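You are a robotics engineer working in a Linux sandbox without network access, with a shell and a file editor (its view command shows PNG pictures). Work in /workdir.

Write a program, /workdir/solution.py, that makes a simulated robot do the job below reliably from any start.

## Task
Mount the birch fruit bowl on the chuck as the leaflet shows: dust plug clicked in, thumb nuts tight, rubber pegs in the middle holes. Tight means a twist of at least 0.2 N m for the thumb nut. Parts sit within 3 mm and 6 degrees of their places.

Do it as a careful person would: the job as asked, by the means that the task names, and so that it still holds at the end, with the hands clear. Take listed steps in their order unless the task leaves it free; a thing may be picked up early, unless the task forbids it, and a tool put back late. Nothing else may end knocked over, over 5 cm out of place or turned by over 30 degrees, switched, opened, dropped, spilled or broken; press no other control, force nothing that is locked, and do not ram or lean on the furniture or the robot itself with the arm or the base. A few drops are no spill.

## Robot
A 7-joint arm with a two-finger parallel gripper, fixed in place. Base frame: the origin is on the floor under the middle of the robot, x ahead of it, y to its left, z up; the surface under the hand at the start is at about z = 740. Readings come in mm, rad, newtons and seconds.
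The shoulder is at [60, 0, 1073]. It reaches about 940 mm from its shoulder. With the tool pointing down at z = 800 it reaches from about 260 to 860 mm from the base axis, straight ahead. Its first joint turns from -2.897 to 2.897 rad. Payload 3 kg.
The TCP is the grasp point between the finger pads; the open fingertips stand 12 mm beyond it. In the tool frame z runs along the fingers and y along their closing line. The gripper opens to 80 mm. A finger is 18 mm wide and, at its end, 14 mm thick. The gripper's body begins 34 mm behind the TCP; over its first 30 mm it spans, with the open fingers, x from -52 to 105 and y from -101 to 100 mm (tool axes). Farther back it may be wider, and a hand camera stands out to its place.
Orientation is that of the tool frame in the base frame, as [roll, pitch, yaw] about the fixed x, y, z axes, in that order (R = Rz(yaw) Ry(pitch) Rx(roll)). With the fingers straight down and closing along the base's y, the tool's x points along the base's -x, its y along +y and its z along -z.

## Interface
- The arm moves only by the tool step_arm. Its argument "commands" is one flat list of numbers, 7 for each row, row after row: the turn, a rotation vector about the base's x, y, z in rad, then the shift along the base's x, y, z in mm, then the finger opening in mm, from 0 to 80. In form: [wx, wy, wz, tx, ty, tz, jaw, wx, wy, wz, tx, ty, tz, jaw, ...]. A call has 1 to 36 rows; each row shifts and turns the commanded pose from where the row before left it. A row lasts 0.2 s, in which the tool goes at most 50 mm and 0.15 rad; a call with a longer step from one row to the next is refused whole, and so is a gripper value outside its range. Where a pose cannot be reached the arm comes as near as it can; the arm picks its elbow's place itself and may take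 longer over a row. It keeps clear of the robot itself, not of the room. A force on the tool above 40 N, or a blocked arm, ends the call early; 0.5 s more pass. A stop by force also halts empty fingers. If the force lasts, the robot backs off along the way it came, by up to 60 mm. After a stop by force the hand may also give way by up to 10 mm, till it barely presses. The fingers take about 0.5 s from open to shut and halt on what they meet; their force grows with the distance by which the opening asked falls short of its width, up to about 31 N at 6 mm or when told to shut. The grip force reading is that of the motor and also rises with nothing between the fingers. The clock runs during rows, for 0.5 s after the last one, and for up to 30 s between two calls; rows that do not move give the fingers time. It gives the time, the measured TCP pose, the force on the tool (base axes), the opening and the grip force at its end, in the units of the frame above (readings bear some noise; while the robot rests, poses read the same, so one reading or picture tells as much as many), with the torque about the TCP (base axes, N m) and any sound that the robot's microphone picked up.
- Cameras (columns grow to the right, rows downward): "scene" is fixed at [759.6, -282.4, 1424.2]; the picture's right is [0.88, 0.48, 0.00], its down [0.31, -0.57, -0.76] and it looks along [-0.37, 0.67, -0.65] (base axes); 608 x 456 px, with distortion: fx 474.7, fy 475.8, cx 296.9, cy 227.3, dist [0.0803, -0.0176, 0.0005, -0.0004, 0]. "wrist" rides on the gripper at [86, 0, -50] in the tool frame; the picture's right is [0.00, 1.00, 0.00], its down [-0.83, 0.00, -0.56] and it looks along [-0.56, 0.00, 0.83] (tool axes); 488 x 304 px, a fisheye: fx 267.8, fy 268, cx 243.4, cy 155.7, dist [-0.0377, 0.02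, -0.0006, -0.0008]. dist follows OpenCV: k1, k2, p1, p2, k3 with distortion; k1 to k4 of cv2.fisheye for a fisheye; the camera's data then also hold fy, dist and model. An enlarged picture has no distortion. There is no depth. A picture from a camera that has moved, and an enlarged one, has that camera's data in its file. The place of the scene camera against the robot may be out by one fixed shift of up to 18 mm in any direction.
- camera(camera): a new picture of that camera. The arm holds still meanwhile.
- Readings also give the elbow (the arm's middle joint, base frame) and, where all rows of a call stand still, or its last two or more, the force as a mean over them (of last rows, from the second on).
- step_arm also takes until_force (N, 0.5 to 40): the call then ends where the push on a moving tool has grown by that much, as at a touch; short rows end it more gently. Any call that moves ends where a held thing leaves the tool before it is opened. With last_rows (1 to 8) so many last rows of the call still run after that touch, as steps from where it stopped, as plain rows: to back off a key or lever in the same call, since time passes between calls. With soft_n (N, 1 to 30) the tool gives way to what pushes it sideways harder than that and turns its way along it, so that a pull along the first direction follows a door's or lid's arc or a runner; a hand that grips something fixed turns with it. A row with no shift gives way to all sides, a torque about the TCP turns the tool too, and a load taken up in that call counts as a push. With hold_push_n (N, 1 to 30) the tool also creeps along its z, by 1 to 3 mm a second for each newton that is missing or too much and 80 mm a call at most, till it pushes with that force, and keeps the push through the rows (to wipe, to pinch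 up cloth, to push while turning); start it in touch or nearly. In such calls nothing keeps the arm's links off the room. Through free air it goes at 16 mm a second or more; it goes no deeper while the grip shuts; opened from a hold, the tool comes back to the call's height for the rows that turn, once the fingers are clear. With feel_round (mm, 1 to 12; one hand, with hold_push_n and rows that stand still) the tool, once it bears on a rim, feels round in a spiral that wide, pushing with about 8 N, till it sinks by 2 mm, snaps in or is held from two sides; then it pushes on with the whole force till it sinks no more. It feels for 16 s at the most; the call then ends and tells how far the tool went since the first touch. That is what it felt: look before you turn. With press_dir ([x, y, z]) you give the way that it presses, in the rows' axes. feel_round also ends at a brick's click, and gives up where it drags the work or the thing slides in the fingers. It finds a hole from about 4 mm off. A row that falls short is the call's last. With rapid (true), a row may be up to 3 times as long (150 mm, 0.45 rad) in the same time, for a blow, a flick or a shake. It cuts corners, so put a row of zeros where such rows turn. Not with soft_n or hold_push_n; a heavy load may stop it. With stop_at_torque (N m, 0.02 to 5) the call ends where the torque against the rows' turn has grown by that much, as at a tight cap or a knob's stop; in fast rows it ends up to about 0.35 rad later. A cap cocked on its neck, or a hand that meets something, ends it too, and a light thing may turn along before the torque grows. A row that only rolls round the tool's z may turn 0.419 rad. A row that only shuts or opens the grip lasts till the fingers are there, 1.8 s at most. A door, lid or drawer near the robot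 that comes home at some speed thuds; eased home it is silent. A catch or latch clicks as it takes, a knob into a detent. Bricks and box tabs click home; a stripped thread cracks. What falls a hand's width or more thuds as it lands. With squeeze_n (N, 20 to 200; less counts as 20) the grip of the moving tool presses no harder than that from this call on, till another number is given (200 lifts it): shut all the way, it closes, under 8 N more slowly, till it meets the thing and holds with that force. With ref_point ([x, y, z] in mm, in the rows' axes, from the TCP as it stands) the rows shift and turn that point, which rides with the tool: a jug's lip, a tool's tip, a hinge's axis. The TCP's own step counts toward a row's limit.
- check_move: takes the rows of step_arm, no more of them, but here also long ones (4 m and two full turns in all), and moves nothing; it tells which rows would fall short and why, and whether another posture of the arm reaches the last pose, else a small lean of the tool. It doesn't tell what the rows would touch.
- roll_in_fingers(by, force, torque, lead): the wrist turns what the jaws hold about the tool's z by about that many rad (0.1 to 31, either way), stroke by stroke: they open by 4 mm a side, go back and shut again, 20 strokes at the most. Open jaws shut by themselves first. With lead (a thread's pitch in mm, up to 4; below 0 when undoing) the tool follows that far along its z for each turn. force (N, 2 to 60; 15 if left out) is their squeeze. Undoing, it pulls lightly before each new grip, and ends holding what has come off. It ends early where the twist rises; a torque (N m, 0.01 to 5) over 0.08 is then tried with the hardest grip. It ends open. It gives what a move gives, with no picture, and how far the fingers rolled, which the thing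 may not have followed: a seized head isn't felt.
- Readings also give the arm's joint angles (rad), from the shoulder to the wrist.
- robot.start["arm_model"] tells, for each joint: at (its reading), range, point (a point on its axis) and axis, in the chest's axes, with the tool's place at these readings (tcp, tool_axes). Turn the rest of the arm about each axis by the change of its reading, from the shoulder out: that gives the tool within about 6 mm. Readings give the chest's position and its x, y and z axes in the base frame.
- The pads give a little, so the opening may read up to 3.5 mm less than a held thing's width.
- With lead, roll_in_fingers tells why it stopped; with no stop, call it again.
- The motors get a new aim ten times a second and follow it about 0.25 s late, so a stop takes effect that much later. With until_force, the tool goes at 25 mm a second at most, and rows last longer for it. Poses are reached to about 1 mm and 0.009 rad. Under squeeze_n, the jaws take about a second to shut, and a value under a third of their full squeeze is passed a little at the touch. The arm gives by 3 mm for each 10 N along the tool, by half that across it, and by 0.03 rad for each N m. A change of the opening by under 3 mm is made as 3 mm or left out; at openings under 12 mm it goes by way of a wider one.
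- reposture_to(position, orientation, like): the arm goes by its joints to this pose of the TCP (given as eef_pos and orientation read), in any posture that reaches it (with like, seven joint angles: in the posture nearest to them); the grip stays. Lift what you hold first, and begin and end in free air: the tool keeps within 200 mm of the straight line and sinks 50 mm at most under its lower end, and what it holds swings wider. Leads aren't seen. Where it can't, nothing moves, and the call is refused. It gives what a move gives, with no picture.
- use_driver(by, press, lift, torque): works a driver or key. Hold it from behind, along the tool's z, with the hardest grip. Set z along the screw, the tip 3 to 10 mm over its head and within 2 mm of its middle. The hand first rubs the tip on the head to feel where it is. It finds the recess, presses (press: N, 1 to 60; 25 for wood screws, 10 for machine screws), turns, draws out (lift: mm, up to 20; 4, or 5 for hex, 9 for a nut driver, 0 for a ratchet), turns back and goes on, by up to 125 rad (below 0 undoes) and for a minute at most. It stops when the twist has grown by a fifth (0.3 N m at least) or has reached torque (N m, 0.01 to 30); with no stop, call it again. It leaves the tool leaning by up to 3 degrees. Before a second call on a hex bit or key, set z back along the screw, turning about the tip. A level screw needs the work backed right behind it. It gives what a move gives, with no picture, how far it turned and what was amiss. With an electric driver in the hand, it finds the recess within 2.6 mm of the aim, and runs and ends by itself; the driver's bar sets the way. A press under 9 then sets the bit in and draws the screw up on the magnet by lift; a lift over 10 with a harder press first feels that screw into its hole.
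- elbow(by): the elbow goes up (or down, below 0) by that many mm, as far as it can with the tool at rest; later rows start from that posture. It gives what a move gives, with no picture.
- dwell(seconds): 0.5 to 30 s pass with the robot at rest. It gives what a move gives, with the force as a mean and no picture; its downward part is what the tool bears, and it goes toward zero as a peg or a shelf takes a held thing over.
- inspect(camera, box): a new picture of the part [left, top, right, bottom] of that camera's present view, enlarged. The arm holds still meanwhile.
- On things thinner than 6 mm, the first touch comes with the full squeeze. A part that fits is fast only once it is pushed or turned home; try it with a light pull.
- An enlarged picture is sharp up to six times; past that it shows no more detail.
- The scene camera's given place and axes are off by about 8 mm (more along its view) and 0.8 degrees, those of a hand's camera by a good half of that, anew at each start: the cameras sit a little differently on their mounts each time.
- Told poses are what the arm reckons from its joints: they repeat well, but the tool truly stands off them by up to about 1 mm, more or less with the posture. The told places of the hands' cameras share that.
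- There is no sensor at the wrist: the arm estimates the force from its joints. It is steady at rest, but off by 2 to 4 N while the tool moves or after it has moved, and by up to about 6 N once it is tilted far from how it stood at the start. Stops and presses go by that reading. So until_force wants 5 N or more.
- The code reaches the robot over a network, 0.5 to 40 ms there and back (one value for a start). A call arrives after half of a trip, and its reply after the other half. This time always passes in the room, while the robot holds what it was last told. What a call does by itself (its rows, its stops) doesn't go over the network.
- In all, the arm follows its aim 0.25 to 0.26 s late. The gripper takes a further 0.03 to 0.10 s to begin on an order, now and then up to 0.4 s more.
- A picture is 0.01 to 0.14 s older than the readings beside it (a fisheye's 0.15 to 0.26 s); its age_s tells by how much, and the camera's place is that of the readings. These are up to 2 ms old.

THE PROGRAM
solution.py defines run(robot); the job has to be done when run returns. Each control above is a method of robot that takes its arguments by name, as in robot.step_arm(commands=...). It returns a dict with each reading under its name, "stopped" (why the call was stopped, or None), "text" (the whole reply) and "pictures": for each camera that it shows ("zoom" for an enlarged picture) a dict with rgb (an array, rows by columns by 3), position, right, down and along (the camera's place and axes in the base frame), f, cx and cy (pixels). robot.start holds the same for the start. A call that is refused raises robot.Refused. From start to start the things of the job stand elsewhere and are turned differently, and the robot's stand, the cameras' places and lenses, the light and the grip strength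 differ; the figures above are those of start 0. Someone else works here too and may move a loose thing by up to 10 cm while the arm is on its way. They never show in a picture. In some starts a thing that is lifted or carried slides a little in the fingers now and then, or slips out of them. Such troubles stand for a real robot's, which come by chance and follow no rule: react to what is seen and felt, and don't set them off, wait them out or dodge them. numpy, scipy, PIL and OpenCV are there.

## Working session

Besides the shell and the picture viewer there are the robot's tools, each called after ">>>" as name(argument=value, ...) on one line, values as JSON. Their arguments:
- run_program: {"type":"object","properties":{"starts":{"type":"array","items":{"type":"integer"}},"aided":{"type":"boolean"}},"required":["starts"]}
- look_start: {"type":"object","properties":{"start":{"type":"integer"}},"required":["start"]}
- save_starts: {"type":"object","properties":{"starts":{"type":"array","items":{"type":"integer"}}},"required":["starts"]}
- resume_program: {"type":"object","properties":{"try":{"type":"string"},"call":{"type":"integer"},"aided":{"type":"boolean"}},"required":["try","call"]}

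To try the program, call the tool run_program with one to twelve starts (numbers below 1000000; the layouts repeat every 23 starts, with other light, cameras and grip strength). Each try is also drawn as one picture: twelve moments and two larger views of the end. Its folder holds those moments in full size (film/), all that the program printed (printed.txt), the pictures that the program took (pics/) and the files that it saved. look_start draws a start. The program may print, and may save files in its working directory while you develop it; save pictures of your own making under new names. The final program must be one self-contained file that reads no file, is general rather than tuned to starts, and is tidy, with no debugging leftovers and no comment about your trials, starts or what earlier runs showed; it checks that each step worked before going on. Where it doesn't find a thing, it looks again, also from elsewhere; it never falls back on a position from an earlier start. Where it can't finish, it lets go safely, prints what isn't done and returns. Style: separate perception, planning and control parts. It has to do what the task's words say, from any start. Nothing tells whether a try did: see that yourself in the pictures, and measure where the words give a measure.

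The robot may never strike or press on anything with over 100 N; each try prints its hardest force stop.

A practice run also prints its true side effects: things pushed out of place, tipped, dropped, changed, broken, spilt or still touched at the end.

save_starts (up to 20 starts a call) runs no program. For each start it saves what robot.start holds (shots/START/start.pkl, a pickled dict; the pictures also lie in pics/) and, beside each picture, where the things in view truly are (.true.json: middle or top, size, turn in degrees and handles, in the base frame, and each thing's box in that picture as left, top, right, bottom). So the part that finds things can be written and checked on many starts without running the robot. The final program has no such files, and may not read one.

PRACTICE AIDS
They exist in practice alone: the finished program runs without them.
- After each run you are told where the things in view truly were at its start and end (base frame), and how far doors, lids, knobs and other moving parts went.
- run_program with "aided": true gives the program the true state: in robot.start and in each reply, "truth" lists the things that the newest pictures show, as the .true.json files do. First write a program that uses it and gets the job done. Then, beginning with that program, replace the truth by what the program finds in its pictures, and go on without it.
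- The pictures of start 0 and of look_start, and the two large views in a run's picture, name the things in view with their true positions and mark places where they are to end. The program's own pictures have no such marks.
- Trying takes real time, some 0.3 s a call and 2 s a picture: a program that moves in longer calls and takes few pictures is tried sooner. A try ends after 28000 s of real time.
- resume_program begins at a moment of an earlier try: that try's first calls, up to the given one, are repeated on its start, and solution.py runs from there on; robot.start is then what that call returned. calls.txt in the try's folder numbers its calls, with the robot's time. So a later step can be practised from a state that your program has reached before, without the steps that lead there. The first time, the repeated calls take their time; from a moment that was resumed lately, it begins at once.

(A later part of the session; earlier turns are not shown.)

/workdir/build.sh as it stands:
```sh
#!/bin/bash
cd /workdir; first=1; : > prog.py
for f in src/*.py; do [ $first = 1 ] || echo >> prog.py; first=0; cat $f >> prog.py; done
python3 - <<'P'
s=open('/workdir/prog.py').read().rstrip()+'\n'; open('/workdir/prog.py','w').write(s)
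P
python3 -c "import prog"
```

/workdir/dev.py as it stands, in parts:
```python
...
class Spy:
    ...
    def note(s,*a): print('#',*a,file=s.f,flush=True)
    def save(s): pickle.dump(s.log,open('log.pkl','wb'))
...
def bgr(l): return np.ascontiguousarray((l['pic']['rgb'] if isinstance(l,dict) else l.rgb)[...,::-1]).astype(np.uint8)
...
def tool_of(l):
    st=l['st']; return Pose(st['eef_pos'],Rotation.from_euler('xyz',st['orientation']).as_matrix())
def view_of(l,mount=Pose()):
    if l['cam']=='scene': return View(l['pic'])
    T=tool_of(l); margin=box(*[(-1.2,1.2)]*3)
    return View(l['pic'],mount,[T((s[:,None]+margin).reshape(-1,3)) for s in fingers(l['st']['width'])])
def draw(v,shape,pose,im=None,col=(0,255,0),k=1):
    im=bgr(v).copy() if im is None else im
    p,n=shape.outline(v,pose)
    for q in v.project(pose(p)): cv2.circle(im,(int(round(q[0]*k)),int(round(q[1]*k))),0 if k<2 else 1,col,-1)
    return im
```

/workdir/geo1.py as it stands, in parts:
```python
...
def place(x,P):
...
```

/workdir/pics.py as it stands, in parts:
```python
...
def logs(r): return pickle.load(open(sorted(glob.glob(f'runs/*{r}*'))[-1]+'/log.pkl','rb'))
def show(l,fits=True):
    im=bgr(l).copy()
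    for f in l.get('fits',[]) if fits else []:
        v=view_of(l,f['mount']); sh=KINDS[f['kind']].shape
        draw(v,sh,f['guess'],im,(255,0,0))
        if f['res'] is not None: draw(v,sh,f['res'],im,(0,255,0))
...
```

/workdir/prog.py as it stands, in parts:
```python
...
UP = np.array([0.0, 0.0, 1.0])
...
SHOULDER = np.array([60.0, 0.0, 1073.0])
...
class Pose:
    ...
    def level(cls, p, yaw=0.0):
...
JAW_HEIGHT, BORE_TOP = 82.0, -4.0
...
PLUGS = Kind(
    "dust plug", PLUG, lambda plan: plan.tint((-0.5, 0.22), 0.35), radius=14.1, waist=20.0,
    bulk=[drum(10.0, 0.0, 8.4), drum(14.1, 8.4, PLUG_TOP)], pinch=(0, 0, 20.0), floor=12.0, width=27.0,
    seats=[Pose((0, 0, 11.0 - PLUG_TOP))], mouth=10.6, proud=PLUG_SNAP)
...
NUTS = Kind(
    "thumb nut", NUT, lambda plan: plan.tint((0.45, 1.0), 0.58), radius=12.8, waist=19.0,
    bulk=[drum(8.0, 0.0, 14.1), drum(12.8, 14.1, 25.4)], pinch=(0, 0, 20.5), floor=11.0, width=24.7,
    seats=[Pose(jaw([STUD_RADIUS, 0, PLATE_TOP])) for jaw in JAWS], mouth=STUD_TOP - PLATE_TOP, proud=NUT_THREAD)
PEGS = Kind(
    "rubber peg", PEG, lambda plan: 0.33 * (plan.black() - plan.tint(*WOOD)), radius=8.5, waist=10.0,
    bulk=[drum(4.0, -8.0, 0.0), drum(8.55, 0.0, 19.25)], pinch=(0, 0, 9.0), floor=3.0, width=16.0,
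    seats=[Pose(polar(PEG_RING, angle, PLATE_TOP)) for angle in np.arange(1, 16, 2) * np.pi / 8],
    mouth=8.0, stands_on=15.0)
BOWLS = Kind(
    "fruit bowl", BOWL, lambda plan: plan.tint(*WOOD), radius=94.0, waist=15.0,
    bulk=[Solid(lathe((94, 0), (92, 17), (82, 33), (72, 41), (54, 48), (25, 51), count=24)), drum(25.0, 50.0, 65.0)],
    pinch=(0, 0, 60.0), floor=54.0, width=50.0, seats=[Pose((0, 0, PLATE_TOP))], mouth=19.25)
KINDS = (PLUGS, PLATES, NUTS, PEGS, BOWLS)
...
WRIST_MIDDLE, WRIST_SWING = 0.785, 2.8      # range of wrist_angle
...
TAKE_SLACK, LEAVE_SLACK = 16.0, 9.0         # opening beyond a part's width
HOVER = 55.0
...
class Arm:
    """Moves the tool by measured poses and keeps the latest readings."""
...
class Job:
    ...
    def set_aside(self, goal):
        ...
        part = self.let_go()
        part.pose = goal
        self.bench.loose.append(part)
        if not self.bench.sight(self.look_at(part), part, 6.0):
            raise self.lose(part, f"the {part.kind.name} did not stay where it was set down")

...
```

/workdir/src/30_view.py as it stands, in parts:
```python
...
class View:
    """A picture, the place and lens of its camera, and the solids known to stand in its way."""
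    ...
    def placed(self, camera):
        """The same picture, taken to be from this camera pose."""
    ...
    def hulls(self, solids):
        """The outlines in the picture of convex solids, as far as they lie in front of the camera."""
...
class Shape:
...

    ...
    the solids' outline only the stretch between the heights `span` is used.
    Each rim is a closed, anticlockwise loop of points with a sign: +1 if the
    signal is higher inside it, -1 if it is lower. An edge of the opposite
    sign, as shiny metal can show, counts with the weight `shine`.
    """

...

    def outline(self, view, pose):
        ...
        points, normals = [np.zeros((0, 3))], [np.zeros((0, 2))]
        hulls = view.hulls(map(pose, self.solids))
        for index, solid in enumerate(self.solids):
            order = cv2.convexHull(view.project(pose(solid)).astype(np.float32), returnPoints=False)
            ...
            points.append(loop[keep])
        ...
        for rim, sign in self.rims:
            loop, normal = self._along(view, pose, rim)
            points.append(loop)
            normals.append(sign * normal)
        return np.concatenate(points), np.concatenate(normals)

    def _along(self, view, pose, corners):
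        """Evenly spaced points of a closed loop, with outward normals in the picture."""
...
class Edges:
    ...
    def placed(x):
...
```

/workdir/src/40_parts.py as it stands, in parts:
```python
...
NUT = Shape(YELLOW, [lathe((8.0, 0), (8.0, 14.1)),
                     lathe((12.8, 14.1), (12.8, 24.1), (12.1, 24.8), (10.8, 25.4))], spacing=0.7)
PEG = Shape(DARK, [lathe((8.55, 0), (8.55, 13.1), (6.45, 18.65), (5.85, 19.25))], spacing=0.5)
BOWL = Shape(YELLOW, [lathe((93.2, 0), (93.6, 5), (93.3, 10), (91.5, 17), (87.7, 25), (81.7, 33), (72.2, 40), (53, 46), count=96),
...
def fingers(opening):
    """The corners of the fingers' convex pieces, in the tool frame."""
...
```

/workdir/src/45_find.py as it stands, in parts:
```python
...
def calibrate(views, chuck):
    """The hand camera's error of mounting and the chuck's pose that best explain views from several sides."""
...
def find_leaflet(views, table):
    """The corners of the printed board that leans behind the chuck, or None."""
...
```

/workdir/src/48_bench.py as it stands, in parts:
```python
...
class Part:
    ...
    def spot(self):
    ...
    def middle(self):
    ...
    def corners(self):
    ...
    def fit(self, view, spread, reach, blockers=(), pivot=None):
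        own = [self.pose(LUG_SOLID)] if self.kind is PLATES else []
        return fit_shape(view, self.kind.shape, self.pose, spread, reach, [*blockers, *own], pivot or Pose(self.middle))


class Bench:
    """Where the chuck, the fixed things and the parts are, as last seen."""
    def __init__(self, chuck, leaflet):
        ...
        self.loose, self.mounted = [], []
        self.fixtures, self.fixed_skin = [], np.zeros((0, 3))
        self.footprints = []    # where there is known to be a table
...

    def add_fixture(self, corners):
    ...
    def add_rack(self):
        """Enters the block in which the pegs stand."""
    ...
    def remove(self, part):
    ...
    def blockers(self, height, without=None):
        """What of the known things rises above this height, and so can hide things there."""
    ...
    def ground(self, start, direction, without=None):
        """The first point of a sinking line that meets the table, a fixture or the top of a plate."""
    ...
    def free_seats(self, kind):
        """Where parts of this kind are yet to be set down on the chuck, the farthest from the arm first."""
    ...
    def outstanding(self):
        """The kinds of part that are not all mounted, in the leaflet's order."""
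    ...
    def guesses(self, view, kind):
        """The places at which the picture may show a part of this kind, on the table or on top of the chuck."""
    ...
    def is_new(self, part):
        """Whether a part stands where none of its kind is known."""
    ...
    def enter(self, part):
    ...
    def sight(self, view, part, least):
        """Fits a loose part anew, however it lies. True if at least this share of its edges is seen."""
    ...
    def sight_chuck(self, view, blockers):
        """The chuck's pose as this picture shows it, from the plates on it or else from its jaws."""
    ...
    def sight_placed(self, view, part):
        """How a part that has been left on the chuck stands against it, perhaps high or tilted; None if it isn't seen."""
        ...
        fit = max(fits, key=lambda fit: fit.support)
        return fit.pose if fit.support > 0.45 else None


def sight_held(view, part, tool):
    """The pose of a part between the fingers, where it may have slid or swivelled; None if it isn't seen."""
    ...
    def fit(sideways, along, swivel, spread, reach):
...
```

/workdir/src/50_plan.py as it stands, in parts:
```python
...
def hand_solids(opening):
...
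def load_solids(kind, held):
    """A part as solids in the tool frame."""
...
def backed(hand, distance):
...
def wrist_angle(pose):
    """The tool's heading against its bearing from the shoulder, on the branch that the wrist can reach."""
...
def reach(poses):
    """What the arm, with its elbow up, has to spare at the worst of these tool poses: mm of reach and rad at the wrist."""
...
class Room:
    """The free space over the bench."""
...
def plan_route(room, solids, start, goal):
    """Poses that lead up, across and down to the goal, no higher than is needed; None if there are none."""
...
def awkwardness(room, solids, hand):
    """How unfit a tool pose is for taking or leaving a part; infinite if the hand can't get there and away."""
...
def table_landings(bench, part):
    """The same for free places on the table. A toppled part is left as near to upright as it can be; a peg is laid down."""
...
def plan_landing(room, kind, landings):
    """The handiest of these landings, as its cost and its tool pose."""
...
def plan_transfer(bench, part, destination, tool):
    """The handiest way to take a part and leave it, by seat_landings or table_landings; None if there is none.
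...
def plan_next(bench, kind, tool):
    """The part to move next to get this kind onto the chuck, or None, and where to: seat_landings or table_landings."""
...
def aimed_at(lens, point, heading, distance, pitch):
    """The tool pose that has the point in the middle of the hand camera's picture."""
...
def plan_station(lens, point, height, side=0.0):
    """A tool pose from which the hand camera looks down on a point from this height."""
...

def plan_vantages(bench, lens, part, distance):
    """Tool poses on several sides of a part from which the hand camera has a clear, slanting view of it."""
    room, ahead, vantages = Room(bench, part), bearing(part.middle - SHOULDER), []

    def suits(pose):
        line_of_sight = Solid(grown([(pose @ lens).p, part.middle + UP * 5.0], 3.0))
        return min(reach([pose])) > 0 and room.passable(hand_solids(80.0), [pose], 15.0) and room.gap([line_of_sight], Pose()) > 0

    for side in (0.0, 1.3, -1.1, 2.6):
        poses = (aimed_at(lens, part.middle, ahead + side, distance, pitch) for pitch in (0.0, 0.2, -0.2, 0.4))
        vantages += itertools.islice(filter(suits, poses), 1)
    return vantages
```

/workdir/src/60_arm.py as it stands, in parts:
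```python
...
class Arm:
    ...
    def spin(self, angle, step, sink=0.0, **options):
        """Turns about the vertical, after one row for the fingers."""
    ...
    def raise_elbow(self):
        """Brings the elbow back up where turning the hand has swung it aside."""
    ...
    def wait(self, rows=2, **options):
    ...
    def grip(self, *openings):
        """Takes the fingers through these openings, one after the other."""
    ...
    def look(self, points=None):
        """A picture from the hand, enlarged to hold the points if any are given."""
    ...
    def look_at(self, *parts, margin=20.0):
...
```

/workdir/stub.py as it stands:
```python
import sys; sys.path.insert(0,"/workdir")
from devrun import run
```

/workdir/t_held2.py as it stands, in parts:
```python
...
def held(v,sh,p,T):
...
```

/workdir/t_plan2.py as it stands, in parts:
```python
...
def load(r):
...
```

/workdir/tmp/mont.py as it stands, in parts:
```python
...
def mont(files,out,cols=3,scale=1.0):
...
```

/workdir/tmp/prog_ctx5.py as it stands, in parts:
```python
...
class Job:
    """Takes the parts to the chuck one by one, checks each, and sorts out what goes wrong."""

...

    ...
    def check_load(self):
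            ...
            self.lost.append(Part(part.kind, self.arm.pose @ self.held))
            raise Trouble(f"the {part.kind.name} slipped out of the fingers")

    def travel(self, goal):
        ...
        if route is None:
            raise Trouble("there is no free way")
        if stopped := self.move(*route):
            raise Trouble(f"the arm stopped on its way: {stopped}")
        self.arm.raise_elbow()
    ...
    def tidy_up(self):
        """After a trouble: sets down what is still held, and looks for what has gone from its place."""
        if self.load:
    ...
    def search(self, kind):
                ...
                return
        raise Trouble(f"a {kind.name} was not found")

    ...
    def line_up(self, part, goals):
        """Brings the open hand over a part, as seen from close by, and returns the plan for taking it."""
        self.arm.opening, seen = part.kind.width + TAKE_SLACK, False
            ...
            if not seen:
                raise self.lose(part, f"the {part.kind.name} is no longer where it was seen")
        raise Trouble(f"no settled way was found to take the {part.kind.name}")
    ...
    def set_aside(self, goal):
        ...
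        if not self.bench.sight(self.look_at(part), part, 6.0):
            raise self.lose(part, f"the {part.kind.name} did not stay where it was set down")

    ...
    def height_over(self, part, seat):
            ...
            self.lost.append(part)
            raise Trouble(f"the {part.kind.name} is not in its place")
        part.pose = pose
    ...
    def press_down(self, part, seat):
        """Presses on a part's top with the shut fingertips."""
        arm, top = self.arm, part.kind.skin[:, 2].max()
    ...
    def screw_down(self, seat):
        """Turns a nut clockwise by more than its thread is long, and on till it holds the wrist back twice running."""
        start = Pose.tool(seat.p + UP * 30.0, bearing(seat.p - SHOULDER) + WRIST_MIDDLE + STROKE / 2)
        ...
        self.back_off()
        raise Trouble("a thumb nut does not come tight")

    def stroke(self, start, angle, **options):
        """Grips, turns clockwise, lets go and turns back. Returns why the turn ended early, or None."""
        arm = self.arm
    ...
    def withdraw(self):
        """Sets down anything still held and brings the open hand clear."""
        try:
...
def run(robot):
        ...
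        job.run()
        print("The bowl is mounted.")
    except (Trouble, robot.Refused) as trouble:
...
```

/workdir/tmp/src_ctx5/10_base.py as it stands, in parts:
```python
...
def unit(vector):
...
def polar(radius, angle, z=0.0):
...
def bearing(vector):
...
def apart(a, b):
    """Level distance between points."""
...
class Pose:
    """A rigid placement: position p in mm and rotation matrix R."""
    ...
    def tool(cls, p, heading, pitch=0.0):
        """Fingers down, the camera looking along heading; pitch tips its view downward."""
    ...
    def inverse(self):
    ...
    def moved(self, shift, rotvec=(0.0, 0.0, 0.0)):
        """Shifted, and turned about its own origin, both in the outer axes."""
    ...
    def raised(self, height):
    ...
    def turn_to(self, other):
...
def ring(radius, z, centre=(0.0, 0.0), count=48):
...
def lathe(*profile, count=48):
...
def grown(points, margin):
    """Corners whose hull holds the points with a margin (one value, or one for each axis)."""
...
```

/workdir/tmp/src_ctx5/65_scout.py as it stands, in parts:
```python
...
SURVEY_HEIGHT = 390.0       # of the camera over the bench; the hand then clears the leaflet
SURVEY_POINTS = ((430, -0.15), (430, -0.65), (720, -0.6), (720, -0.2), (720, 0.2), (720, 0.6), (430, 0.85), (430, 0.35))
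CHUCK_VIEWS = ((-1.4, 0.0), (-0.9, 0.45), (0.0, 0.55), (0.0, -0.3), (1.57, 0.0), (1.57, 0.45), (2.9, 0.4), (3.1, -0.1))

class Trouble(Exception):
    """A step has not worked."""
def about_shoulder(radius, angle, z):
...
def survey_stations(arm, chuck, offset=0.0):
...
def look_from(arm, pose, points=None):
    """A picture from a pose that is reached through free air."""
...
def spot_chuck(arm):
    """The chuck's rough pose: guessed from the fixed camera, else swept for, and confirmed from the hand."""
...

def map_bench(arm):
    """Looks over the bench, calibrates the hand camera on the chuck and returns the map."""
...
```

```bash
cd /workdir; python3 - <<'E'
s=open('src/65_scout.py').read()
s=s[:s.index('def map_bench')]
s=s.replace('''CHUCK_VIEWS = (''','''FAR_VIEWS = (0.0, -0.9, 0.9, 1.8)
CLOSE_VIEWS = (''')
s+='''def scan(arm, bench, kinds):
    """Takes a closer look at whatever in the camera's view may be a missing part, and enters those that are."""
    wide = arm.look()
    for kind in kinds:
        for part in bench.guesses(wide, kind) if bench.missing(kind) else []:
            if bench.missing(kind) and bench.is_new(part):
                if bench.sight(arm.look_at(part), part, 0.65) and bench.is_new(part):
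                    bench.enter(part)


def map_bench(arm):
    """Calibrates the hand camera on the chuck, looks over the bench and returns the map."""
    chuck = spot_chuck(arm)
    ahead, distance = bearing(chuck.p - SHOULDER), apart(chuck.p, SHOULDER)
    behind = grown(chuck.p + polar(260, ahead, 60), 170.0)
    board = [look_from(arm, Pose.tool(about_shoulder(distance - 60, ahead + side, chuck.p[2] + 220), ahead - side, -0.3), behind)
             for side in (0.16, 0.0, -0.16)]
    views = [look_from(arm, plan_station(arm.lens, chuck.p, SURVEY_HEIGHT - JAW_HEIGHT, side), chuck(ring(110, 0)))
             for side in FAR_VIEWS]
    arm.move(Pose.tool(chuck.p + UP * 220, ahead))
    for stand_off in (190.0, 230.0):
        poses = [aimed_at(arm.lens, chuck.p, ahead + side, stand_off, pitch) for side, pitch in CLOSE_VIEWS]
        views += [look_from(arm, pose, chuck(ring(95, 0))) for pose in poses if min(reach([pose])) > 0]
        if calibration := calibrate(views, chuck):
            break
    else:
        raise Trouble("the chuck was not seen clearly")
    arm.mount, chuck = calibration
    bench = Bench(chuck, find_leaflet([view.placed(view.camera @ arm.mount) for view in board], chuck.p[2] - JAW_HEIGHT))
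    arm.move(Pose.tool(chuck.p + UP * 220, ahead))
    for station in survey_stations(arm, chuck):
        if any(map(bench.missing, KINDS)):
            arm.move(station)
            arm.raise_elbow()
            scan(arm, bench, sorted(KINDS, key=lambda kind: -kind.radius))
    bench.add_rack()
    return bench
'''
open('src/65_scout.py','w').write(s)
E
cat > src/70_job.py <<'E'
# ============================================================================
# Control: the job
# ============================================================================

TOUCH = 7.0                 # N
STROKE = 4.6                # the wrist's turn for each new grip on a nut
NUT_STROKES = 10            # six turns of thread, and the rest with the pads slipping on the seated nut
TIGHT = 0.2                 # N m
SEATED, PEG_ASKEW = 2.0, 1.3
MOST_TROUBLES, MOST_STEPS = 8, 80


class Job:
    """Takes the parts to the chuck one by one, checks each, and sorts out what goes wrong."""

    def __init__(self, robot):
        self.arm = Arm(robot)
        self.bench = None
        self.aim = self.arm.pose
        self.load, self.held = None, None
        self.lost = []

    def run(self):
        bench = self.bench = map_bench(self.arm)
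        most_mounted = troubles = 0
        for _ in range(MOST_STEPS):
            try:
                self.tidy_up()
                if not bench.outstanding():
                    return
                self.advance(bench.outstanding()[0])
            except Trouble as trouble:
                print(f"Trouble: {trouble}.")
                bench.shunned.append(self.aim)
                troubles += 1
                if troubles == MOST_TROUBLES:
                    break
            if len(bench.mounted) > most_mounted:
                most_mounted, troubles = len(bench.mounted), 0
        raise Trouble("too many tries have failed")

    def advance(self, kind):
        """Mounts one part of this kind, or sets one aside that can't go straight on or is in the way."""
        if not any(part.kind is kind for part in self.bench.loose) and not self.search(kind):
            raise Trouble(f"a {kind.name} was not found")
        part, destination = plan_next(self.bench, kind, self.arm.pose)
        if part is None:
            raise Trouble(f"no {kind.name} can be taken where it is")
        landing = self.take(part, destination)
        if destination is table_landings:
            self.set_aside(landing)
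        else:
            self.put_on_chuck(landing @ self.held)
            if kind is BOWLS:
                self.check_pegs()

    # ---- moving about

    def move(self, *goals, **options):
        stopped = self.arm.move(*goals, **options)
        self.check_load()
        return stopped

    def check_load(self):
        if self.load and abs(self.arm.width - self.load.kind.width) > 5.0:
            part, self.load = self.load, None
            part.pose = Pose(self.bench.ground(self.arm.pose.p, -UP)) @ Pose(part.kind.middle * [-1, -1, 0])
            raise self.lose(part, "slipped out of the fingers")

    def route_to(self, goal):
        solids = hand_solids(max(self.arm.width, self.arm.opening))
        solids += load_solids(self.load.kind, self.held) if self.load else []
        return plan_route(Room(self.bench), solids, self.arm.pose, goal)

    def travel(self, goal):
        self.aim, route = goal, self.route_to(goal)
        if route is None:
            raise Trouble("there is no free way")
        if stopped := self.move(*route):
            raise Trouble(f"the arm stopped on its way: {stopped}")
        self.arm.raise_elbow()

    def tour(self, stations):
        """Goes to one station after the other, leaving out those to which there is no free way."""
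        for station in filter(self.route_to, stations):
            self.travel(station)
            yield station

    def back_off(self):
        self.move(backed(self.arm.pose, HOVER), step=25.0)

    # ---- finding parts again

    def lose(self, part, what):
        self.bench.remove(part)
        self.lost.append(part)
        return Trouble(f"a {part.kind.name} {what}")

    def tidy_up(self):
        """After a trouble: sets down what is still held, and looks for what has gone from its place."""
        if self.load:
            _, landing = plan_landing(Room(self.bench), self.load.kind, table_landings(self.bench, self.load)(self.held))
            if landing is None:
                raise Trouble("there is no free place on the table")
            self.set_aside(landing)
        while self.lost:
            part = self.lost.pop()
            self.search(part.kind, plan_vantages(self.bench, self.arm.lens, part, 320.0))

    def search(self, kind, nearby=()):
        """Looks from the nearby stations and then all over the bench, till a part of this kind turns up."""
        bench, missing = self.bench, self.bench.missing(kind)
        stations = [*nearby, *survey_stations(self.arm, bench.chuck, 0.1),
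                    *plan_vantages(bench, self.arm.lens, Part(PLUGS, bench.chuck.raised(30.0)), 380.0),
                    *survey_stations(self.arm, bench.chuck, -0.15)]
        for _ in self.tour(stations if missing else []):
            scan(self.arm, bench, [kind])
            if bench.missing(kind) < missing:
                return True
        return False

    # ---- taking and leaving

    def line_up(self, part, destination):
        """Brings the open hand over a part, as seen from close by, and returns the plan for taking it."""
        arm, seen = self.arm, False
        arm.opening = part.kind.width + TAKE_SLACK
        for _ in range(5):
            plan = plan_transfer(self.bench, part, destination, arm.pose)
            if plan is None:
                raise Trouble(f"a {part.kind.name} can't be taken as it lies")
            hover = backed(plan.hand, HOVER)
            if seen and apart(hover.p, arm.pose.p) < 15 and np.linalg.norm(hover.turn_to(arm.pose)) < 0.3:
                return plan
            self.travel(hover)
            seen = self.bench.sight(arm.look_at(part), part, 0.5)
            if not seen:
                raise self.lose(part, "is no longer where it was seen")
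        raise Trouble(f"no settled way was found to take a {part.kind.name}")

    def take(self, part, destination):
        """Takes a part and lifts it clear. Returns the tool pose at which to leave it."""
        arm, width, plan = self.arm, part.kind.width, self.line_up(part, destination)
        self.move(backed(plan.hand, HOVER - 15.0), plan.hand, step=12.0, until_force=TOUCH)
        if np.linalg.norm(arm.pose.p - plan.hand.p) > 3.5:
            self.back_off()
            raise Trouble(f"the hand stopped short of a {part.kind.name}")
        arm.grip(width + 12.0, width + 8.0, width + 4.0, width, 0.0)
        if abs(arm.width - width) > 3.0:
            arm.grip(width + TAKE_SLACK)
            self.back_off()
            raise Trouble(f"the fingers did not shut on a {part.kind.name}")
        self.bench.remove(part)
        slip = plan.hand.inverse()(arm.pose.p) * [1, 0, 1]
        self.load, self.held = part, Pose(plan.held.p - slip, plan.held.R)
        self.move(*plan.way_out, step=12.0, rest=0)
        return plan.landing

    def lower(self, hand, clearance):
        """Lowers the load gently from this far above a tool pose till it rests. Returns by how much it fell short."""
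        self.move(hand.raised(clearance), step=5.0, rest=1)
        self.move(hand.raised(-1.5), step=2.0, until_force=TOUCH)
        return self.arm.pose.p[2] - hand.p[2]

    def let_go(self):
        part, self.load = self.load, None
        part.pose = self.arm.pose @ self.held
        self.arm.grip(part.kind.width + LEAVE_SLACK)
        self.back_off()
        return part

    def set_aside(self, landing):
        self.travel(landing.raised(30.0))
        self.lower(landing.raised(-3.0), 15.0)
        part = self.let_go()
        if not self.bench.sight(self.arm.look_at(part), part, 0.65):
            raise self.lose(part, "did not stay where it was set down")
        part.rested = part.upright
        self.bench.loose.append(part)

    def insert(self, goal, depth):
        """Lines the load up with its seat by sight and lowers it in. Returns by how much it fell short."""
        arm, part = self.arm, self.load
        self.travel(goal.raised(depth + 14.0) @ self.held.inverse())
        part.pose = arm.pose @ self.held
        view = arm.look_at(part, Part(part.kind, goal), margin=max(15.0, 45.0 - part.kind.radius))
        pose = sight_held(view, part, arm.pose)
        if pose is None:
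            raise Trouble(f"a {part.kind.name} is not seen between the fingers")
        part.pose, self.held = pose, arm.pose.inverse() @ pose
        hand = self.bench.sight_chuck(view, part.corners()) @ self.bench.chuck.inverse() @ goal @ self.held.inverse()
        # The bowl isn't felt in: its rim would prise the pegs out.
        if self.lower(hand, depth + 3.0) > 1.2 and part.kind is not BOWLS:
            arm.wait(3, hold_push_n=10, feel_round=3, press_dir=[0, 0, -1])
            self.check_load()
        return arm.pose.p[2] - hand.p[2]

    def put_on_chuck(self, goal):
        kind = self.load.kind
        depth = kind.mouth - kind.proud
        for nudge in [np.zeros(3), *polar(1.5, 2.4 * np.arange(6))]:
            if self.insert(goal.moved(nudge), depth) < min(4.5, 0.6 * depth):
                break
            self.move(self.arm.pose.raised(depth + 10.0), step=15.0)
        else:
            raise Trouble(f"a {kind.name} does not go into its place")
        part = self.let_go()
        part.pose, part.rested = goal, False
        self.drive_home(part, goal.raised(-kind.proud))

    # ---- making fast and checking

    def sits_at(self, part, seat):
        """Looks whether a part sits in its seat, and from other sides too before it is taken not to."""
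        found = None
        vantages = self.tour(plan_vantages(self.bench, self.arm.lens, part, 170.0))
        for _ in itertools.chain([None] if apart(self.arm.pose.p, part.spot) < 60 else [], vantages):
            pose = self.bench.sight_placed(self.arm.look_at(part, margin=max(15.0, 45.0 - part.kind.radius)), part)
            if pose is None:
                continue
            offset = pose(part.kind.body).mean(axis=0) - seat(part.kind.body).mean(axis=0)
            askew = part.kind is PEGS and apart(pose(UP * 19.0), seat.p) > PEG_ASKEW
            if np.linalg.norm(offset) < SEATED and not askew:
                return True
            if found:
                break
            found = pose
        if found is None:
            raise self.lose(part, "is not in its place")
        part.pose = found
        return False

    def drive_home(self, part, seat):
        """Presses or screws a part home as its kind needs, and enters it as mounted once it is seen to sit there."""
        make_fast = {PLUGS: self.press_down, NUTS: self.screw_down, PEGS: self.press_down}.get(part.kind)
        self.bench.loose.append(part)
        if part.kind.proud:
            self.sits_at(part, part.pose)
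            make_fast(part, seat)
        for attempt in range(3):
            if self.sits_at(part, seat):
                self.bench.remove(part)
                self.bench.mounted.append(Part(part.kind, seat))
                return
            if make_fast and attempt < 2:
                make_fast(part, seat)
        raise Trouble(f"a {part.kind.name} does not sit right")

    def check_pegs(self):
        """Makes sure that the bowl has left all pegs in their seats."""
        for peg in [part for part in self.bench.mounted if part.kind is PEGS]:
            if not self.sits_at(peg, peg.pose):
                self.bench.remove(peg)
                self.bench.loose.append(peg)

    def press_down(self, part, seat):
        """Presses on a part's top with the shut fingertips."""
        arm, top = self.arm, part.kind.body[:, 2].max()
        room, solids = Room(self.bench, part), hand_solids(0.0)
        homes = [Pose.tool(seat.p + UP * (top + 12.0), heading) for heading in np.arange(16) * np.pi / 8]
        home = min(homes, key=lambda pose: awkwardness(room, solids, pose) + np.linalg.norm(arm.pose.turn_to(pose)))
        arm.opening = 0.0
        self.travel(home.raised(35.0))
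        self.move(home.raised(part.kind.mouth + 3.0), step=15.0, rest=1)
        for force in (20.0, 31.0):
            self.move(home.raised(-2.0 - force / 2.5), step=1.5, until_force=force)
            if arm.heard:
                break
        self.move(home.raised(30.0), step=30.0, rest=0)
        arm.opening = part.kind.width + TAKE_SLACK
        self.move(home.raised(HOVER - 10.0), rest=3)
        part.pose = seat

    def screw_down(self, part, seat):
        """Turns a nut clockwise by more than its thread is long, and on till it holds the wrist back twice running."""
        start = Pose.tool(seat.p + UP * 30.0, bearing(seat.p - SHOULDER) + WRIST_MIDDLE + STROKE / 2)
        self.arm.opening = NUTS.width + LEAVE_SLACK
        self.travel(start.raised(35.0))
        self.move(start, step=12.0, until_force=TOUCH)
        for count in range(1, NUT_STROKES + 6):
            self.stroke(start, STROKE)
            if count >= NUT_STROKES and all(self.stroke(start, 1.6, stop_at_torque=TIGHT) for _ in range(2)):
                self.back_off()
                part.pose = seat
                return
        self.back_off()
        raise Trouble("a thumb nut does not come tight")

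    def stroke(self, start, angle, **options):
        """Grips, turns clockwise, lets go and turns back. Returns why the turn ended early, or None."""
        arm = self.arm
        arm.opening = 0.0
        stopped = arm.spin(-angle, 0.385, sink=angle / (2 * np.pi), **options)
        arm.opening = NUTS.width + LEAVE_SLACK
        arm.spin(wrist_angle(start) - wrist_angle(arm.pose), 0.385)
        arm.move(start, rest=0)
        return stopped

    # ---- the end

    def withdraw(self):
        """Sets down anything still held and brings the open hand clear."""
        try:
            if self.load:
                self.tidy_up()
        except Trouble:
            if self.load:
                self.arm.move(self.arm.pose.raised(self.bench.table - self.arm.pose.p[2]), until_force=TOUCH)
        self.arm.grip(min(80.0, self.arm.width + TAKE_SLACK))
        self.arm.move(self.arm.pose.raised(80.0))


def run(robot):
    job = Job(robot)
    try:
        job.run()
        print("The bowl is mounted.")
    except (Trouble, robot.Refused) as trouble:
        undone = job.bench.outstanding() if job.bench else KINDS
        print(f"Stopped: {trouble}. Not done: {', '.join(kind.name for kind in undone) or 'the last check'}.")
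    job.withdraw()
E
./build.sh; python3 - <<'E'
s=open('/workdir/dev.py').read()
a=s.index('def view_of'); b=s.index('def draw')
s=s[:a]+'''LENS=np.array([86.2,0,-50.45])
def view_of(l,mount=Pose(),lens=None):
    """lens: told_lens.p for the TCP-based position (None: the told position)"""
    if l['cam']=='scene': return View(l['pic'])
    T=tool_of(l); v=View(l['pic'],[T(grown(s,1.2)) for s in fingers(l['st']['width'])])
    return v.placed((v.camera if lens is None else Pose(T(lens),v.camera.R))@mount)
'''+s[b:]
open('/workdir/dev.py','w').write(s)
E
```

```text
(no output)
```

```bash
cd /workdir; python3 - <<'E'
def sub(f,a,b):
    s=open(f).read(); assert a in s,(f,a); open(f,'w').write(s.replace(a,b,1))
f='src/70_job.py'
sub(f,'''                if not bench.outstanding():
                    return
                self.advance(bench.outstanding()[0])
''','''                kinds = bench.outstanding()
                if kinds in ([], [BOWLS]):
                    self.check_pegs()
                if not kinds:
                    return
                self.advance(kinds[0])
''')
sub(f,'''        part, destination = plan_next(self.bench, kind, self.arm.pose)
''','''        for part, seat in itertools.product(self.bench.loose, self.bench.free_seats(kind) if kind.proud else []):
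            if part.kind is kind and apart(part.pose.p, seat.p) < 4.0 and part.pose.p[2] < seat.p[2] + 3.0:
                return self.drive_home(part, seat.raised(-kind.proud))
        part, destination = plan_next(self.bench, kind, self.arm.pose)
''')
sub(f,'''            if kind is BOWLS:
                self.check_pegs()
''','')
sub(f,'''    def route_to(self, goal):
        solids = hand_solids(max(self.arm.width, self.arm.opening))
        solids += load_solids(self.load.kind, self.held) if self.load else []
        return plan_route(Room(self.bench), solids, self.arm.pose, goal)

    def travel(self, goal):
        self.aim, route = goal, self.route_to(goal)
''','''    def travel(self, goal):
        solids = hand_solids(max(self.arm.width, self.arm.opening))
        solids += load_solids(self.load.kind, self.held) if self.load else []
        self.aim, route = goal, plan_route(Room(self.bench), solids, self.arm.pose, goal)
''')
sub(f,'''        """Goes to one station after the other, leaving out those to which there is no free way."""
        for station in filter(self.route_to, stations):
            self.travel(station)
            yield station
''','''        """Goes to one station after the other, leaving out those that the hand can't get to."""
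        for station in stations:
            try:
                self.travel(station)
            except Trouble:
                continue
            yield station
''')
sub(f,'plan_vantages(self.bench, self.arm.lens, part, 320.0)','plan_vantages(Room(self.bench), self.arm.lens, part.middle, 320.0)')
sub(f,'plan_vantages(bench, self.arm.lens, Part(PLUGS, bench.chuck.raised(30.0)), 380.0)','plan_vantages(Room(bench), self.arm.lens, bench.chuck.p + UP * 75.0, 320.0)')
sub(f,'''        vantages = self.tour(plan_vantages(self.bench, self.arm.lens, part, 170.0))
        for _ in itertools.chain([None] if apart(self.arm.pose.p, part.spot) < 60 else [], vantages):
''','''        vantages = plan_vantages(Room(self.bench, part), self.arm.lens, part.middle, 170.0)
        for _ in itertools.chain([self.arm.pose], self.tour(vantages)):
''')
sub(f,'''        part.pose, part.rested = goal, False
''','''        part.pose = goal
        self.bench.loose.append(part)
''')
sub(f,'''        self.bench.loose.append(part)
        if part.kind.proud:
            self.sits_at(part, part.pose)
            make_fast(part, seat)
        for attempt in range(3):
            if self.sits_at(part, seat):
                self.bench.remove(part)
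                self.bench.mounted.append(Part(part.kind, seat))
                return
            if make_fast and attempt < 2:
                make_fast(part, seat)
        raise Trouble(f"a {part.kind.name} does not sit right")
''','''        seated = self.sits_at(part, part.pose) and not part.kind.proud
        if not seated and make_fast:
            make_fast(part, seat)
            part.pose = seat
            seated = self.sits_at(part, seat)
        if not seated:
            raise Trouble(f"a {part.kind.name} does not sit right")
        self.bench.remove(part)
        self.bench.mounted.append(Part(part.kind, seat))
''')
sub(f,'''        """Makes sure that the bowl has left all pegs in their seats."""''','''        """Makes sure that all pegs are still in their seats."""''')
sub(f,'''                self.bench.loose.append(peg)
''','''                self.bench.loose.append(peg)
                raise Trouble("a rubber peg has been knocked askew")
''')
sub(f,'''rest=3)
        part.pose = seat
''','''rest=3)
''')
sub(f,'''                self.back_off()
                part.pose = seat
                return
''','''                self.back_off()
                return
''')
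f='src/50_plan.py'
sub(f,'''def plan_vantages(bench, lens, part, distance):
    """Tool poses on several sides of a part from which the hand camera has a clear, slanting view of it."""
    room, ahead, vantages = Room(bench, part), bearing(part.middle - SHOULDER), []
''','''def plan_vantages(room, lens, point, distance):
    """Tool poses on several sides of a point from which the hand camera has a clear, slanting view of it."""
    ahead, vantages = bearing(point - SHOULDER), []
''')
sub(f,'part.middle + UP * 5.0], 3.0','point + UP * 5.0], 3.0')
sub(f,'aimed_at(lens, part.middle, ahead + side','aimed_at(lens, point, ahead + side')
sub('src/48_bench.py','return fit.pose if fit.support > 0.45 else None','return fit.pose if fit.support > 0.45 and fit.shown > 0.3 else None')
E
./build.sh
cat > devrun.py <<'E'
"""dev wrapper: runs prog with tracing"""
import sys; sys.path.insert(0,'/workdir')
from dev import *
import prog, traceback, time, os
def run(robot,inject=None):
    s=Spy(robot); state={}
    def wrapf(owner,name,show):
        f=getattr(owner,name)
        def g(*a,**k):
            fits.clear() if name in ('sight','sight_held') else 0
            r=f(*a,**k)
            try: show(r,*a,**k)
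            except Exception as e: s.note('show failed',name,repr(e))
            return r
        setattr(owner,name,g)
    def rv(p): return (Rotation.from_matrix(p.R).as_rotvec()*1000).round()
    fits=[]
    def keep(what,view,kind,guess,res,**k):
        if s.log: s.log[-1].setdefault('fits',[]).append(dict(what=what,kind=KINDS.index(kind) if kind else None,guess=guess,res=res,camera=view.camera,**k))
    wrapf(prog,'fit_shape',lambda r,*a,**k: fits.append(r))
    def sup(F): f=max(F,key=lambda f:f.support); return f'{f.support:.2f}/{f.shown:.2f}x{len(F)}'
    snaps=[]
    def snap(b,t):
        enc=lambda L:[(KINDS.index(p.kind),p.pose,p.rested) for p in L]
        snaps.append(dict(n=s.n,chuck=b.chuck,fixtures=list(b.fixtures),footprints=list(b.footprints),loose=enc(b.loose),mounted=enc(b.mounted),tool=t,mount=state['arm'].mount,told_lens=state['arm'].told_lens))
        pickle.dump(snaps,open('snaps.pkl','wb'))
    def m(b,arm):
        state.update(b=b,arm=arm); s.note('MAP mount',arm.mount.p,rv(arm.mount),'chuck',b.chuck.p,round(b.chuck.yaw,4),'missing',[b.missing(k) for k in KINDS],'fixtures',len(b.fixtures))
        s.extra=dict(mount=(arm.mount.p,arm.mount.R),chuck=(b.chuck.p,b.chuck.yaw),lens=arm.told_lens.p); snap(b,arm.pose)
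    wrapf(prog,'map_bench',m)
    def nx(r,b,k,t):
        s.note('NEXT',*([r[0].kind.name,r[0].spot.round(),round(r[0].pose.lean,2)] if r[0] else ['NONE']),'aside' if r[1] is prog.table_landings else ''); snap(b,t)
    wrapf(prog,'plan_next',nx)
    wrapf(Job,'line_up',lambda r,j,p,g: s.note(f'PLAN c{r.cost:.0f} pitch {np.pi-r.hand.lean:.2f} w {wrist_angle(r.hand):.1f} -> {np.pi-r.landing.lean:.2f} w {wrist_angle(r.landing):.1f} lean {(r.landing@r.held).lean:.2f} out {apart(r.way_out[1].p,r.hand.p):.0f} to',r.landing.p.round()))
    wrapf(Bench,'sight',lambda r,b,v,p,least: (s.note('SIGHT',p.kind.name,r,p.spot,round(p.pose.lean,2),sup(fits)),keep('sight',v,p.kind,p.pose,max(fits,key=lambda f:f.support).pose,ok=r,least=least)))
    def sh(r,v,p,t):
        keep('held',v,p.kind,p.pose,r)
        s.note('HELD',p.kind.name,sup(fits),*( [t.R.T@(r(p.kind.pinch)-p.spot),(t.R.T@p.pose.turn_to(r)*1000).round()] if r else ['NONE']))
    wrapf(prog,'sight_held',sh)
    wrapf(Bench,'sight_chuck',lambda r,b,v,bl: s.note('CHUCK',sup(fits[-1:]),r.p-b.chuck.p,round((r.yaw-b.chuck.yaw)*1000)))
    wrapf(Bench,'sight_placed',lambda r,b,v,p: (keep('placed',v,p.kind,p.pose,r),s.note('PLACED',p.kind.name,sup(fits[-3:]),*([r(p.kind.body).mean(0)-p.pose(p.kind.body).mean(0),'lean',round(r.lean*1000),'top',round(float(apart(r(UP*19),p.pose.p)),2)] if r else ['NONE']))))
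    wrapf(Job,'lower',lambda r,*a,**k: s.note('LOWER short',round(r,1)))
    wrapf(Job,'insert',lambda r,j,*a,**k: s.note('INSERT',j.load.kind.name,'short',round(r,1)))
    def pr(*a): s.note('PRINT',*a); print(f"[{s.n}]",*a)
    prog.print=pr
    if inject: inject(prog,s)
    try:
        prog.run(s)
        if s.truth:
            s.camera(camera='scene')
            for t in s.truth: s.note('TRUTH',t['name'],t['centre'],t.get('tilt'))
    except Exception: s.note(traceback.format_exc()); raise
    finally: s.save()
E
sed -i "s/v=view_of(l,f\['mount'\]); sh/v=view_of(l,f['mount']) if 'mount' in f else view_of(l).placed(f['camera']); sh/" pics.py
cp stub.py solution.py
cat > t_top.py <<'E'
"""toppled parts in old pictures"""
from pics import *
import time
def bench_of(L,r):
    ex=L[-1]['extra']; return Bench(Pose.level(*ex['chuck']),None),Pose(*ex['mount'])
ims=[]
for r,ns,kind in (('019_start24',(69,71,73),NUTS),('024_start48',range(183,192),NUTS)):
    L=logs(r); b,M=bench_of(L,r)
    for l in L:
        if l['n'] in ns and l['cam']=='wrist':
            v=view_of(l,M); im=bgr(l).copy()
            for p in b.guesses(v,kind):
                t=time.time(); g=p.middle; ok=b.sight(v,p,0.5)
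                f=p.fit(v,[.1,.1,0,0,0,0],1.0)
                print(r,l['n'],l['pic'].get('model'),g.round(),ok,p.middle,round(p.pose.lean,2),round(bearing(p.pose.R[:,2]),2),round(f.support,2),round(time.time()-t,2))
                draw(v,kind.shape,p.pose,im,(0,255,0) if ok else (0,0,255))
            ims.append(im)
mont(ims,'tmp/m.png',3,1)
E
python3 t_top.py
```

```text
019_start24 69 None [600. 172. 753.] True [595.9  171.23 751.06] 1.69 0.01 0.69 0.49
019_start24 69 None [525. 146. 753.] True [525.08 146.16 753.46] 0.0 0.0 0.55 0.5
019_start24 69 None [504.  73. 753.] True [505.23  68.82 748.91] 3.14 -1.57 0.83 0.51
019_start24 69 None [564.  56. 753.] True [562.73  54.72 750.88] 1.62 -0.57 0.62 0.48
019_start24 71 None [596. 174. 753.] True [595.62 174.69 748.97] 3.14 -1.57 0.81 0.46
019_start24 71 None [500.  73. 753.] True [502.33  72.46 753.38] 0.0 0.0 0.72 0.45
019_start24 71 None [525. 147. 753.] True [524.93 145.93 748.77] 3.14 -1.57 0.84 0.5
019_start24 71 None [561.  57. 753.] True [561.48  54.65 749.06] 3.14 -1.57 0.87 0.54
019_start24 73 None [600. 170. 753.] True [599.4  167.68 753.52] 0.0 0.0 0.58 0.52
019_start24 73 None [525. 149. 753.] True [526.7  146.69 753.47] 0.0 0.0 0.53 0.48
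019_start24 73 None [504.  72. 753.] True [504.7   72.43 753.46] 0.0 0.0 0.57 0.49
019_start24 73 None [564.  56. 753.] True [562.79  55.48 753.47] 0.0 0.0 0.52 0.51
024_start48 185 None [408. 221. 755.] True [411.96 220.12 752.7 ] 1.52 3.13 0.63 0.49
024_start48 185 None [482. 230. 755.] True [489.85 229.9  752.59] 1.62 -2.63 0.7 0.45
024_start48 185 None [381. 248. 755.] True [382.08 248.31 750.39] 3.14 -1.57 0.91 0.48
024_start48 187 None [403. 223. 755.] True [403.44 218.82 754.87] 0.0 0.0 0.89 0.03
024_start48 187 None [381. 248. 755.] True [381.54 247.8  750.5 ] 3.14 -1.57 0.8 0.53
024_start48 189 None [481. 228. 755.] False [481.09 228.46 754.98] 0.0 0.0 0.11 0.48
024_start48 189 None [408. 221. 755.] True [403.87 220.21 753.04] 1.85 0.1 0.63 0.48
024_start48 189 None [541. 276. 755.] True [534.26 273.04 754.83] 0.0 0.0 0.92 0.03
024_start48 189 None [381. 248. 755.] True [382.15 248.31 750.33] 3.14 -1.57 1.0 0.49
024_start48 191 None [537. 276. 755.] True [534.54 273.88 752.33] 1.65 0.55 0.56 0.49
024_start48 191 None [477. 228. 755.] True [478.21 228.51 750.45] 3.14 -1.57 0.85 0.48
024_start48 191 None [403. 222. 755.] True [402.95 222.81 750.43] 3.14 -1.57 1.0 0.48
024_start48 191 None [382. 248. 755.] True [381.61 248.45 750.34] 3.14 -1.57 0.82 0.49
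```

View /workdir/tmp/m.png

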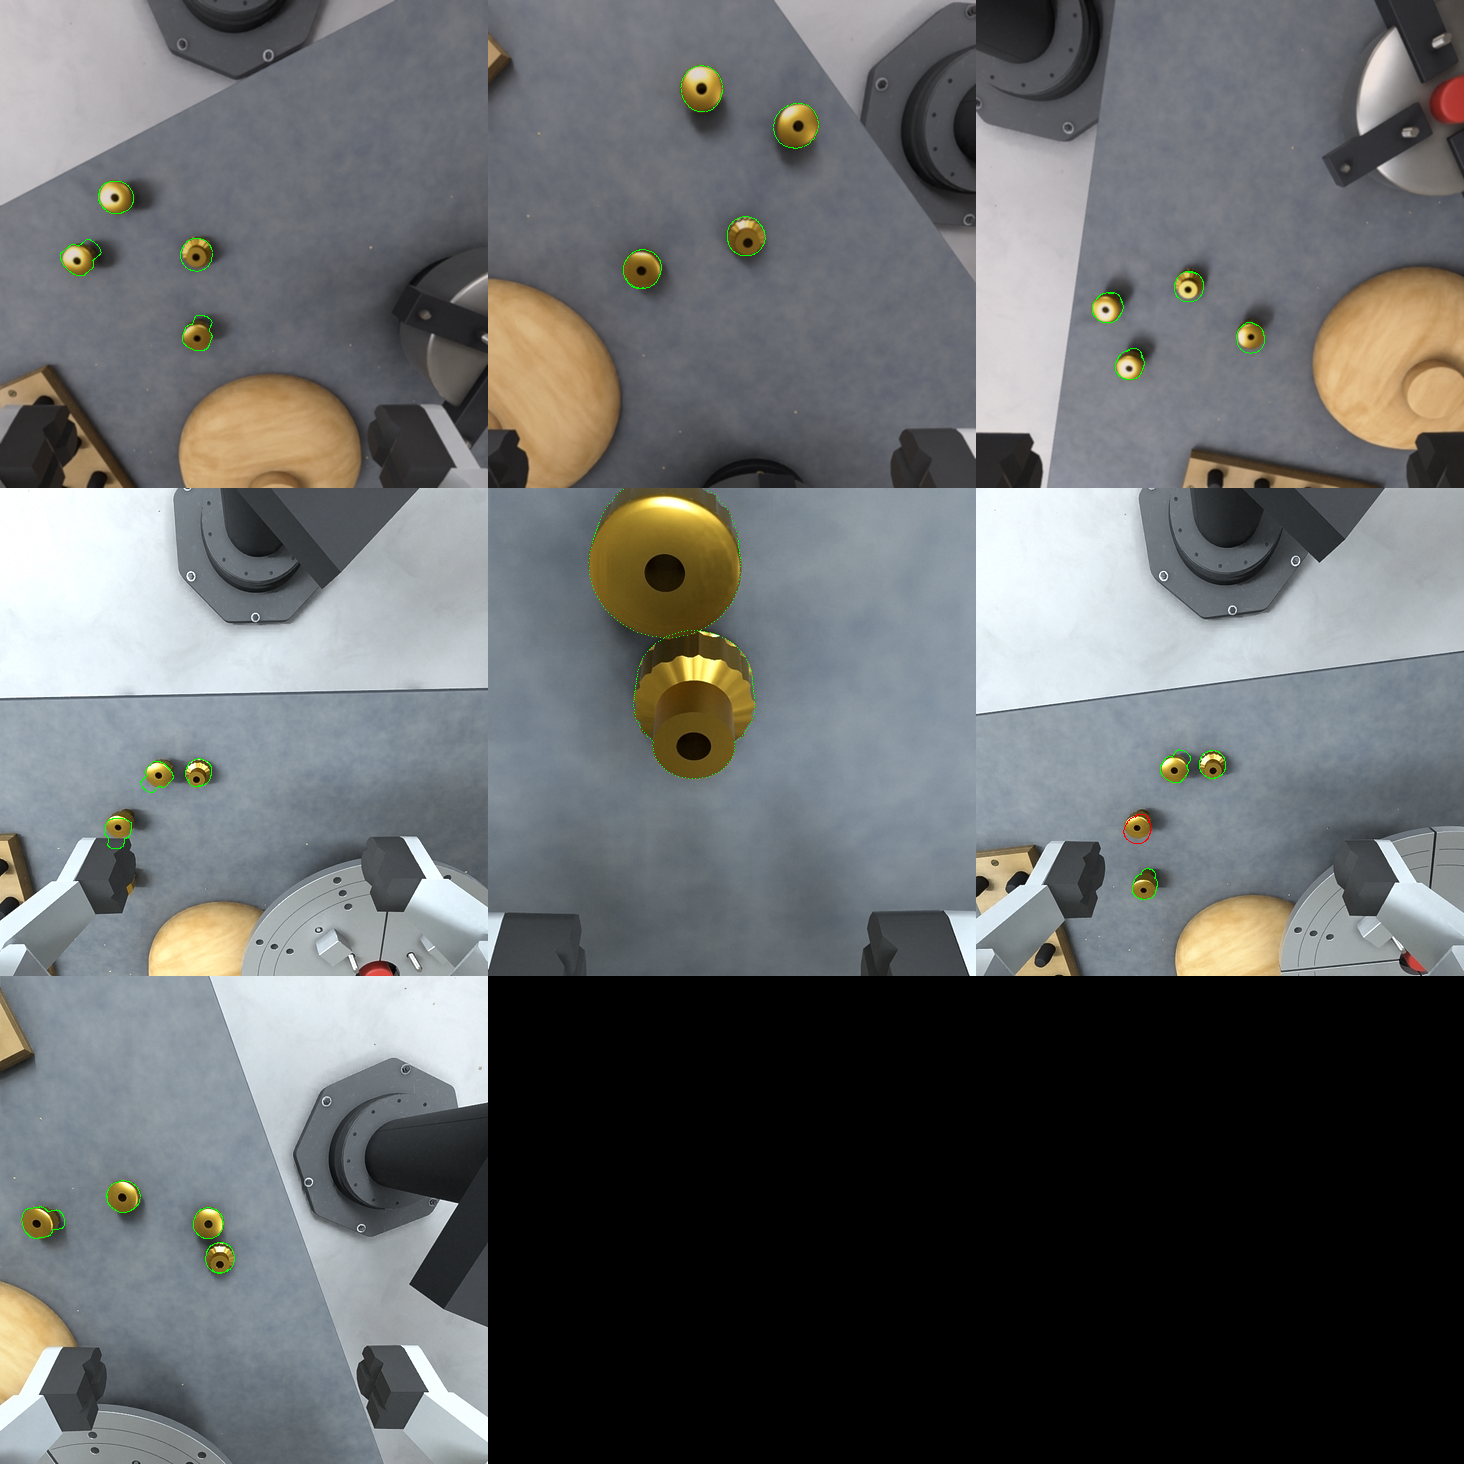

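```bash
cd /workdir; python3 - <<'E'
def sub(f,a,b):
    s=open(f).read(); assert a in s,(f,a); open(f,'w').write(s.replace(a,b,1))
f='src/30_view.py'
sub(f,'''    Each rim is a closed, anticlockwise loop of points with a sign: +1 if the
    signal is higher inside it, -1 if it is lower. An edge of the opposite
    sign, as shiny metal can show, counts with the weight `shine`.
''','''    Each rim is a closed loop of points, anticlockwise from the side on which
    it shows, with a sign: +1 if the signal is higher inside it, -1 if it is
    lower. An edge of the opposite sign, as shiny metal can show, counts with
    the weight `shine`.
''')
sub(f,'''            loop, normal = self._along(view, pose, rim)
            points.append(loop)
            normals.append(sign * normal)
''','''            if unit(np.cross(rim, np.roll(rim, -1, axis=0)).sum(axis=0)) @ unit(eye - rim[0]) > 0.2:
                loop, normal = self._along(view, pose, rim)
                points.append(loop)
                normals.append(sign * normal)
''')
sub(f,'''        hulls = view.hulls(map(pose, self.solids))
''','''        hulls, eye = view.hulls(map(pose, self.solids)), pose.inverse()(view.camera.p)
''')
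f='src/40_parts.py'
sub(f,'''(12.1, 24.8), (10.8, 25.4))], spacing=0.7)''','''(12.1, 24.8), (10.8, 25.4))],
            rims=[(ring(3.2, 25.4), -1), (ring(3.2, 0.0)[::-1], -1)], spacing=0.7)''')
E
./build.sh
cat > t_sight.py <<'E'
"""new sight / held / placed on the hover pictures of run 024"""
from pics import *
import multiprocessing as mp, prog
def one(r):
    L=logs(r); ex=L[-1]['extra']; b=Bench(Pose.level(*ex['chuck']),None); out=[]; rng=np.random.default_rng(0)
    for l in L:
        for f in l.get('fits',[]):
            if f['what']=='sight':
                v=view_of(l,f['mount']); k=KINDS[f['kind']]; ref=Part(k,f['res'])
                p=Part(k,f['res'].moved(polar(rng.uniform(0,6),rng.uniform(0,6.3)))); b.fixtures=b.fixtures[:13]
                if k is PEGS: b.add_fixture(lathe((36,b.table),(36,b.table+15))+ref.pose.p*[1,1,0])
                ok=b.sight(v,p,0.5); s=p.fit(v,[.1,.1,0,0,0,0],1.0,b.blockers(p.middle[2])).support
                out.append((r[-2:],l['n'],f['kind'],ok,p.pose.lean,s,*(p.spot-ref.spot)))
    return out
if __name__=='__main__':
    R=sum(mp.Pool(2).map(one,[f'024_start{s}' for s in range(46,58)]),[])
    for k in range(5):
        A=np.array([x[5:] for x in R if x[2]==k and x[3]]); print(k,len(A),'min',A[:,0].min().round(2),'med',np.median(A,0),'mad',np.mean(abs(A-np.median(A,0)),0))
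    for x in R:
        if not x[3] or x[4]>0.01 or x[5]<0.7 or np.abs(x[6:]).max()>2.5: print(*x[:4],np.array(x[4:]))
E
time python3 t_sight.py
```

```text
0 13 min 0.96 med [ 0.99 -0.06 -0.05  0.19] mad [0.01 0.09 0.11 0.23]
1 61 min 0.66 med [ 0.9  -0.    0.06 -0.23] mad [0.07 0.15 0.22 0.43]
2 72 min 0.8 med [ 0.95  0.06  0.02 -0.21] mad [0.02 0.11 0.13 0.35]
3 79 min 0.83 med [ 1.    0.1   0.01 -0.2 ] mad [0.   0.08 0.05 0.11]
4 8 min 0.99 med [ 1.   -0.02 -0.    0.21] mad [0.   0.02 0.04 0.35]
46 93 1 True [ 0.    0.66  0.24 -0.13  0.44]
48 187 2 True [  3.14   0.83  -0.76   3.68 -15.45]
50 128 1 True [ 0.    0.67 -0.65  0.07 -0.5 ]
52 481 3 False [ 0.    0.   -1.51  3.08  0.  ]
real	0m15.546s
user	0m27.010s
sys	0m0.887s
```

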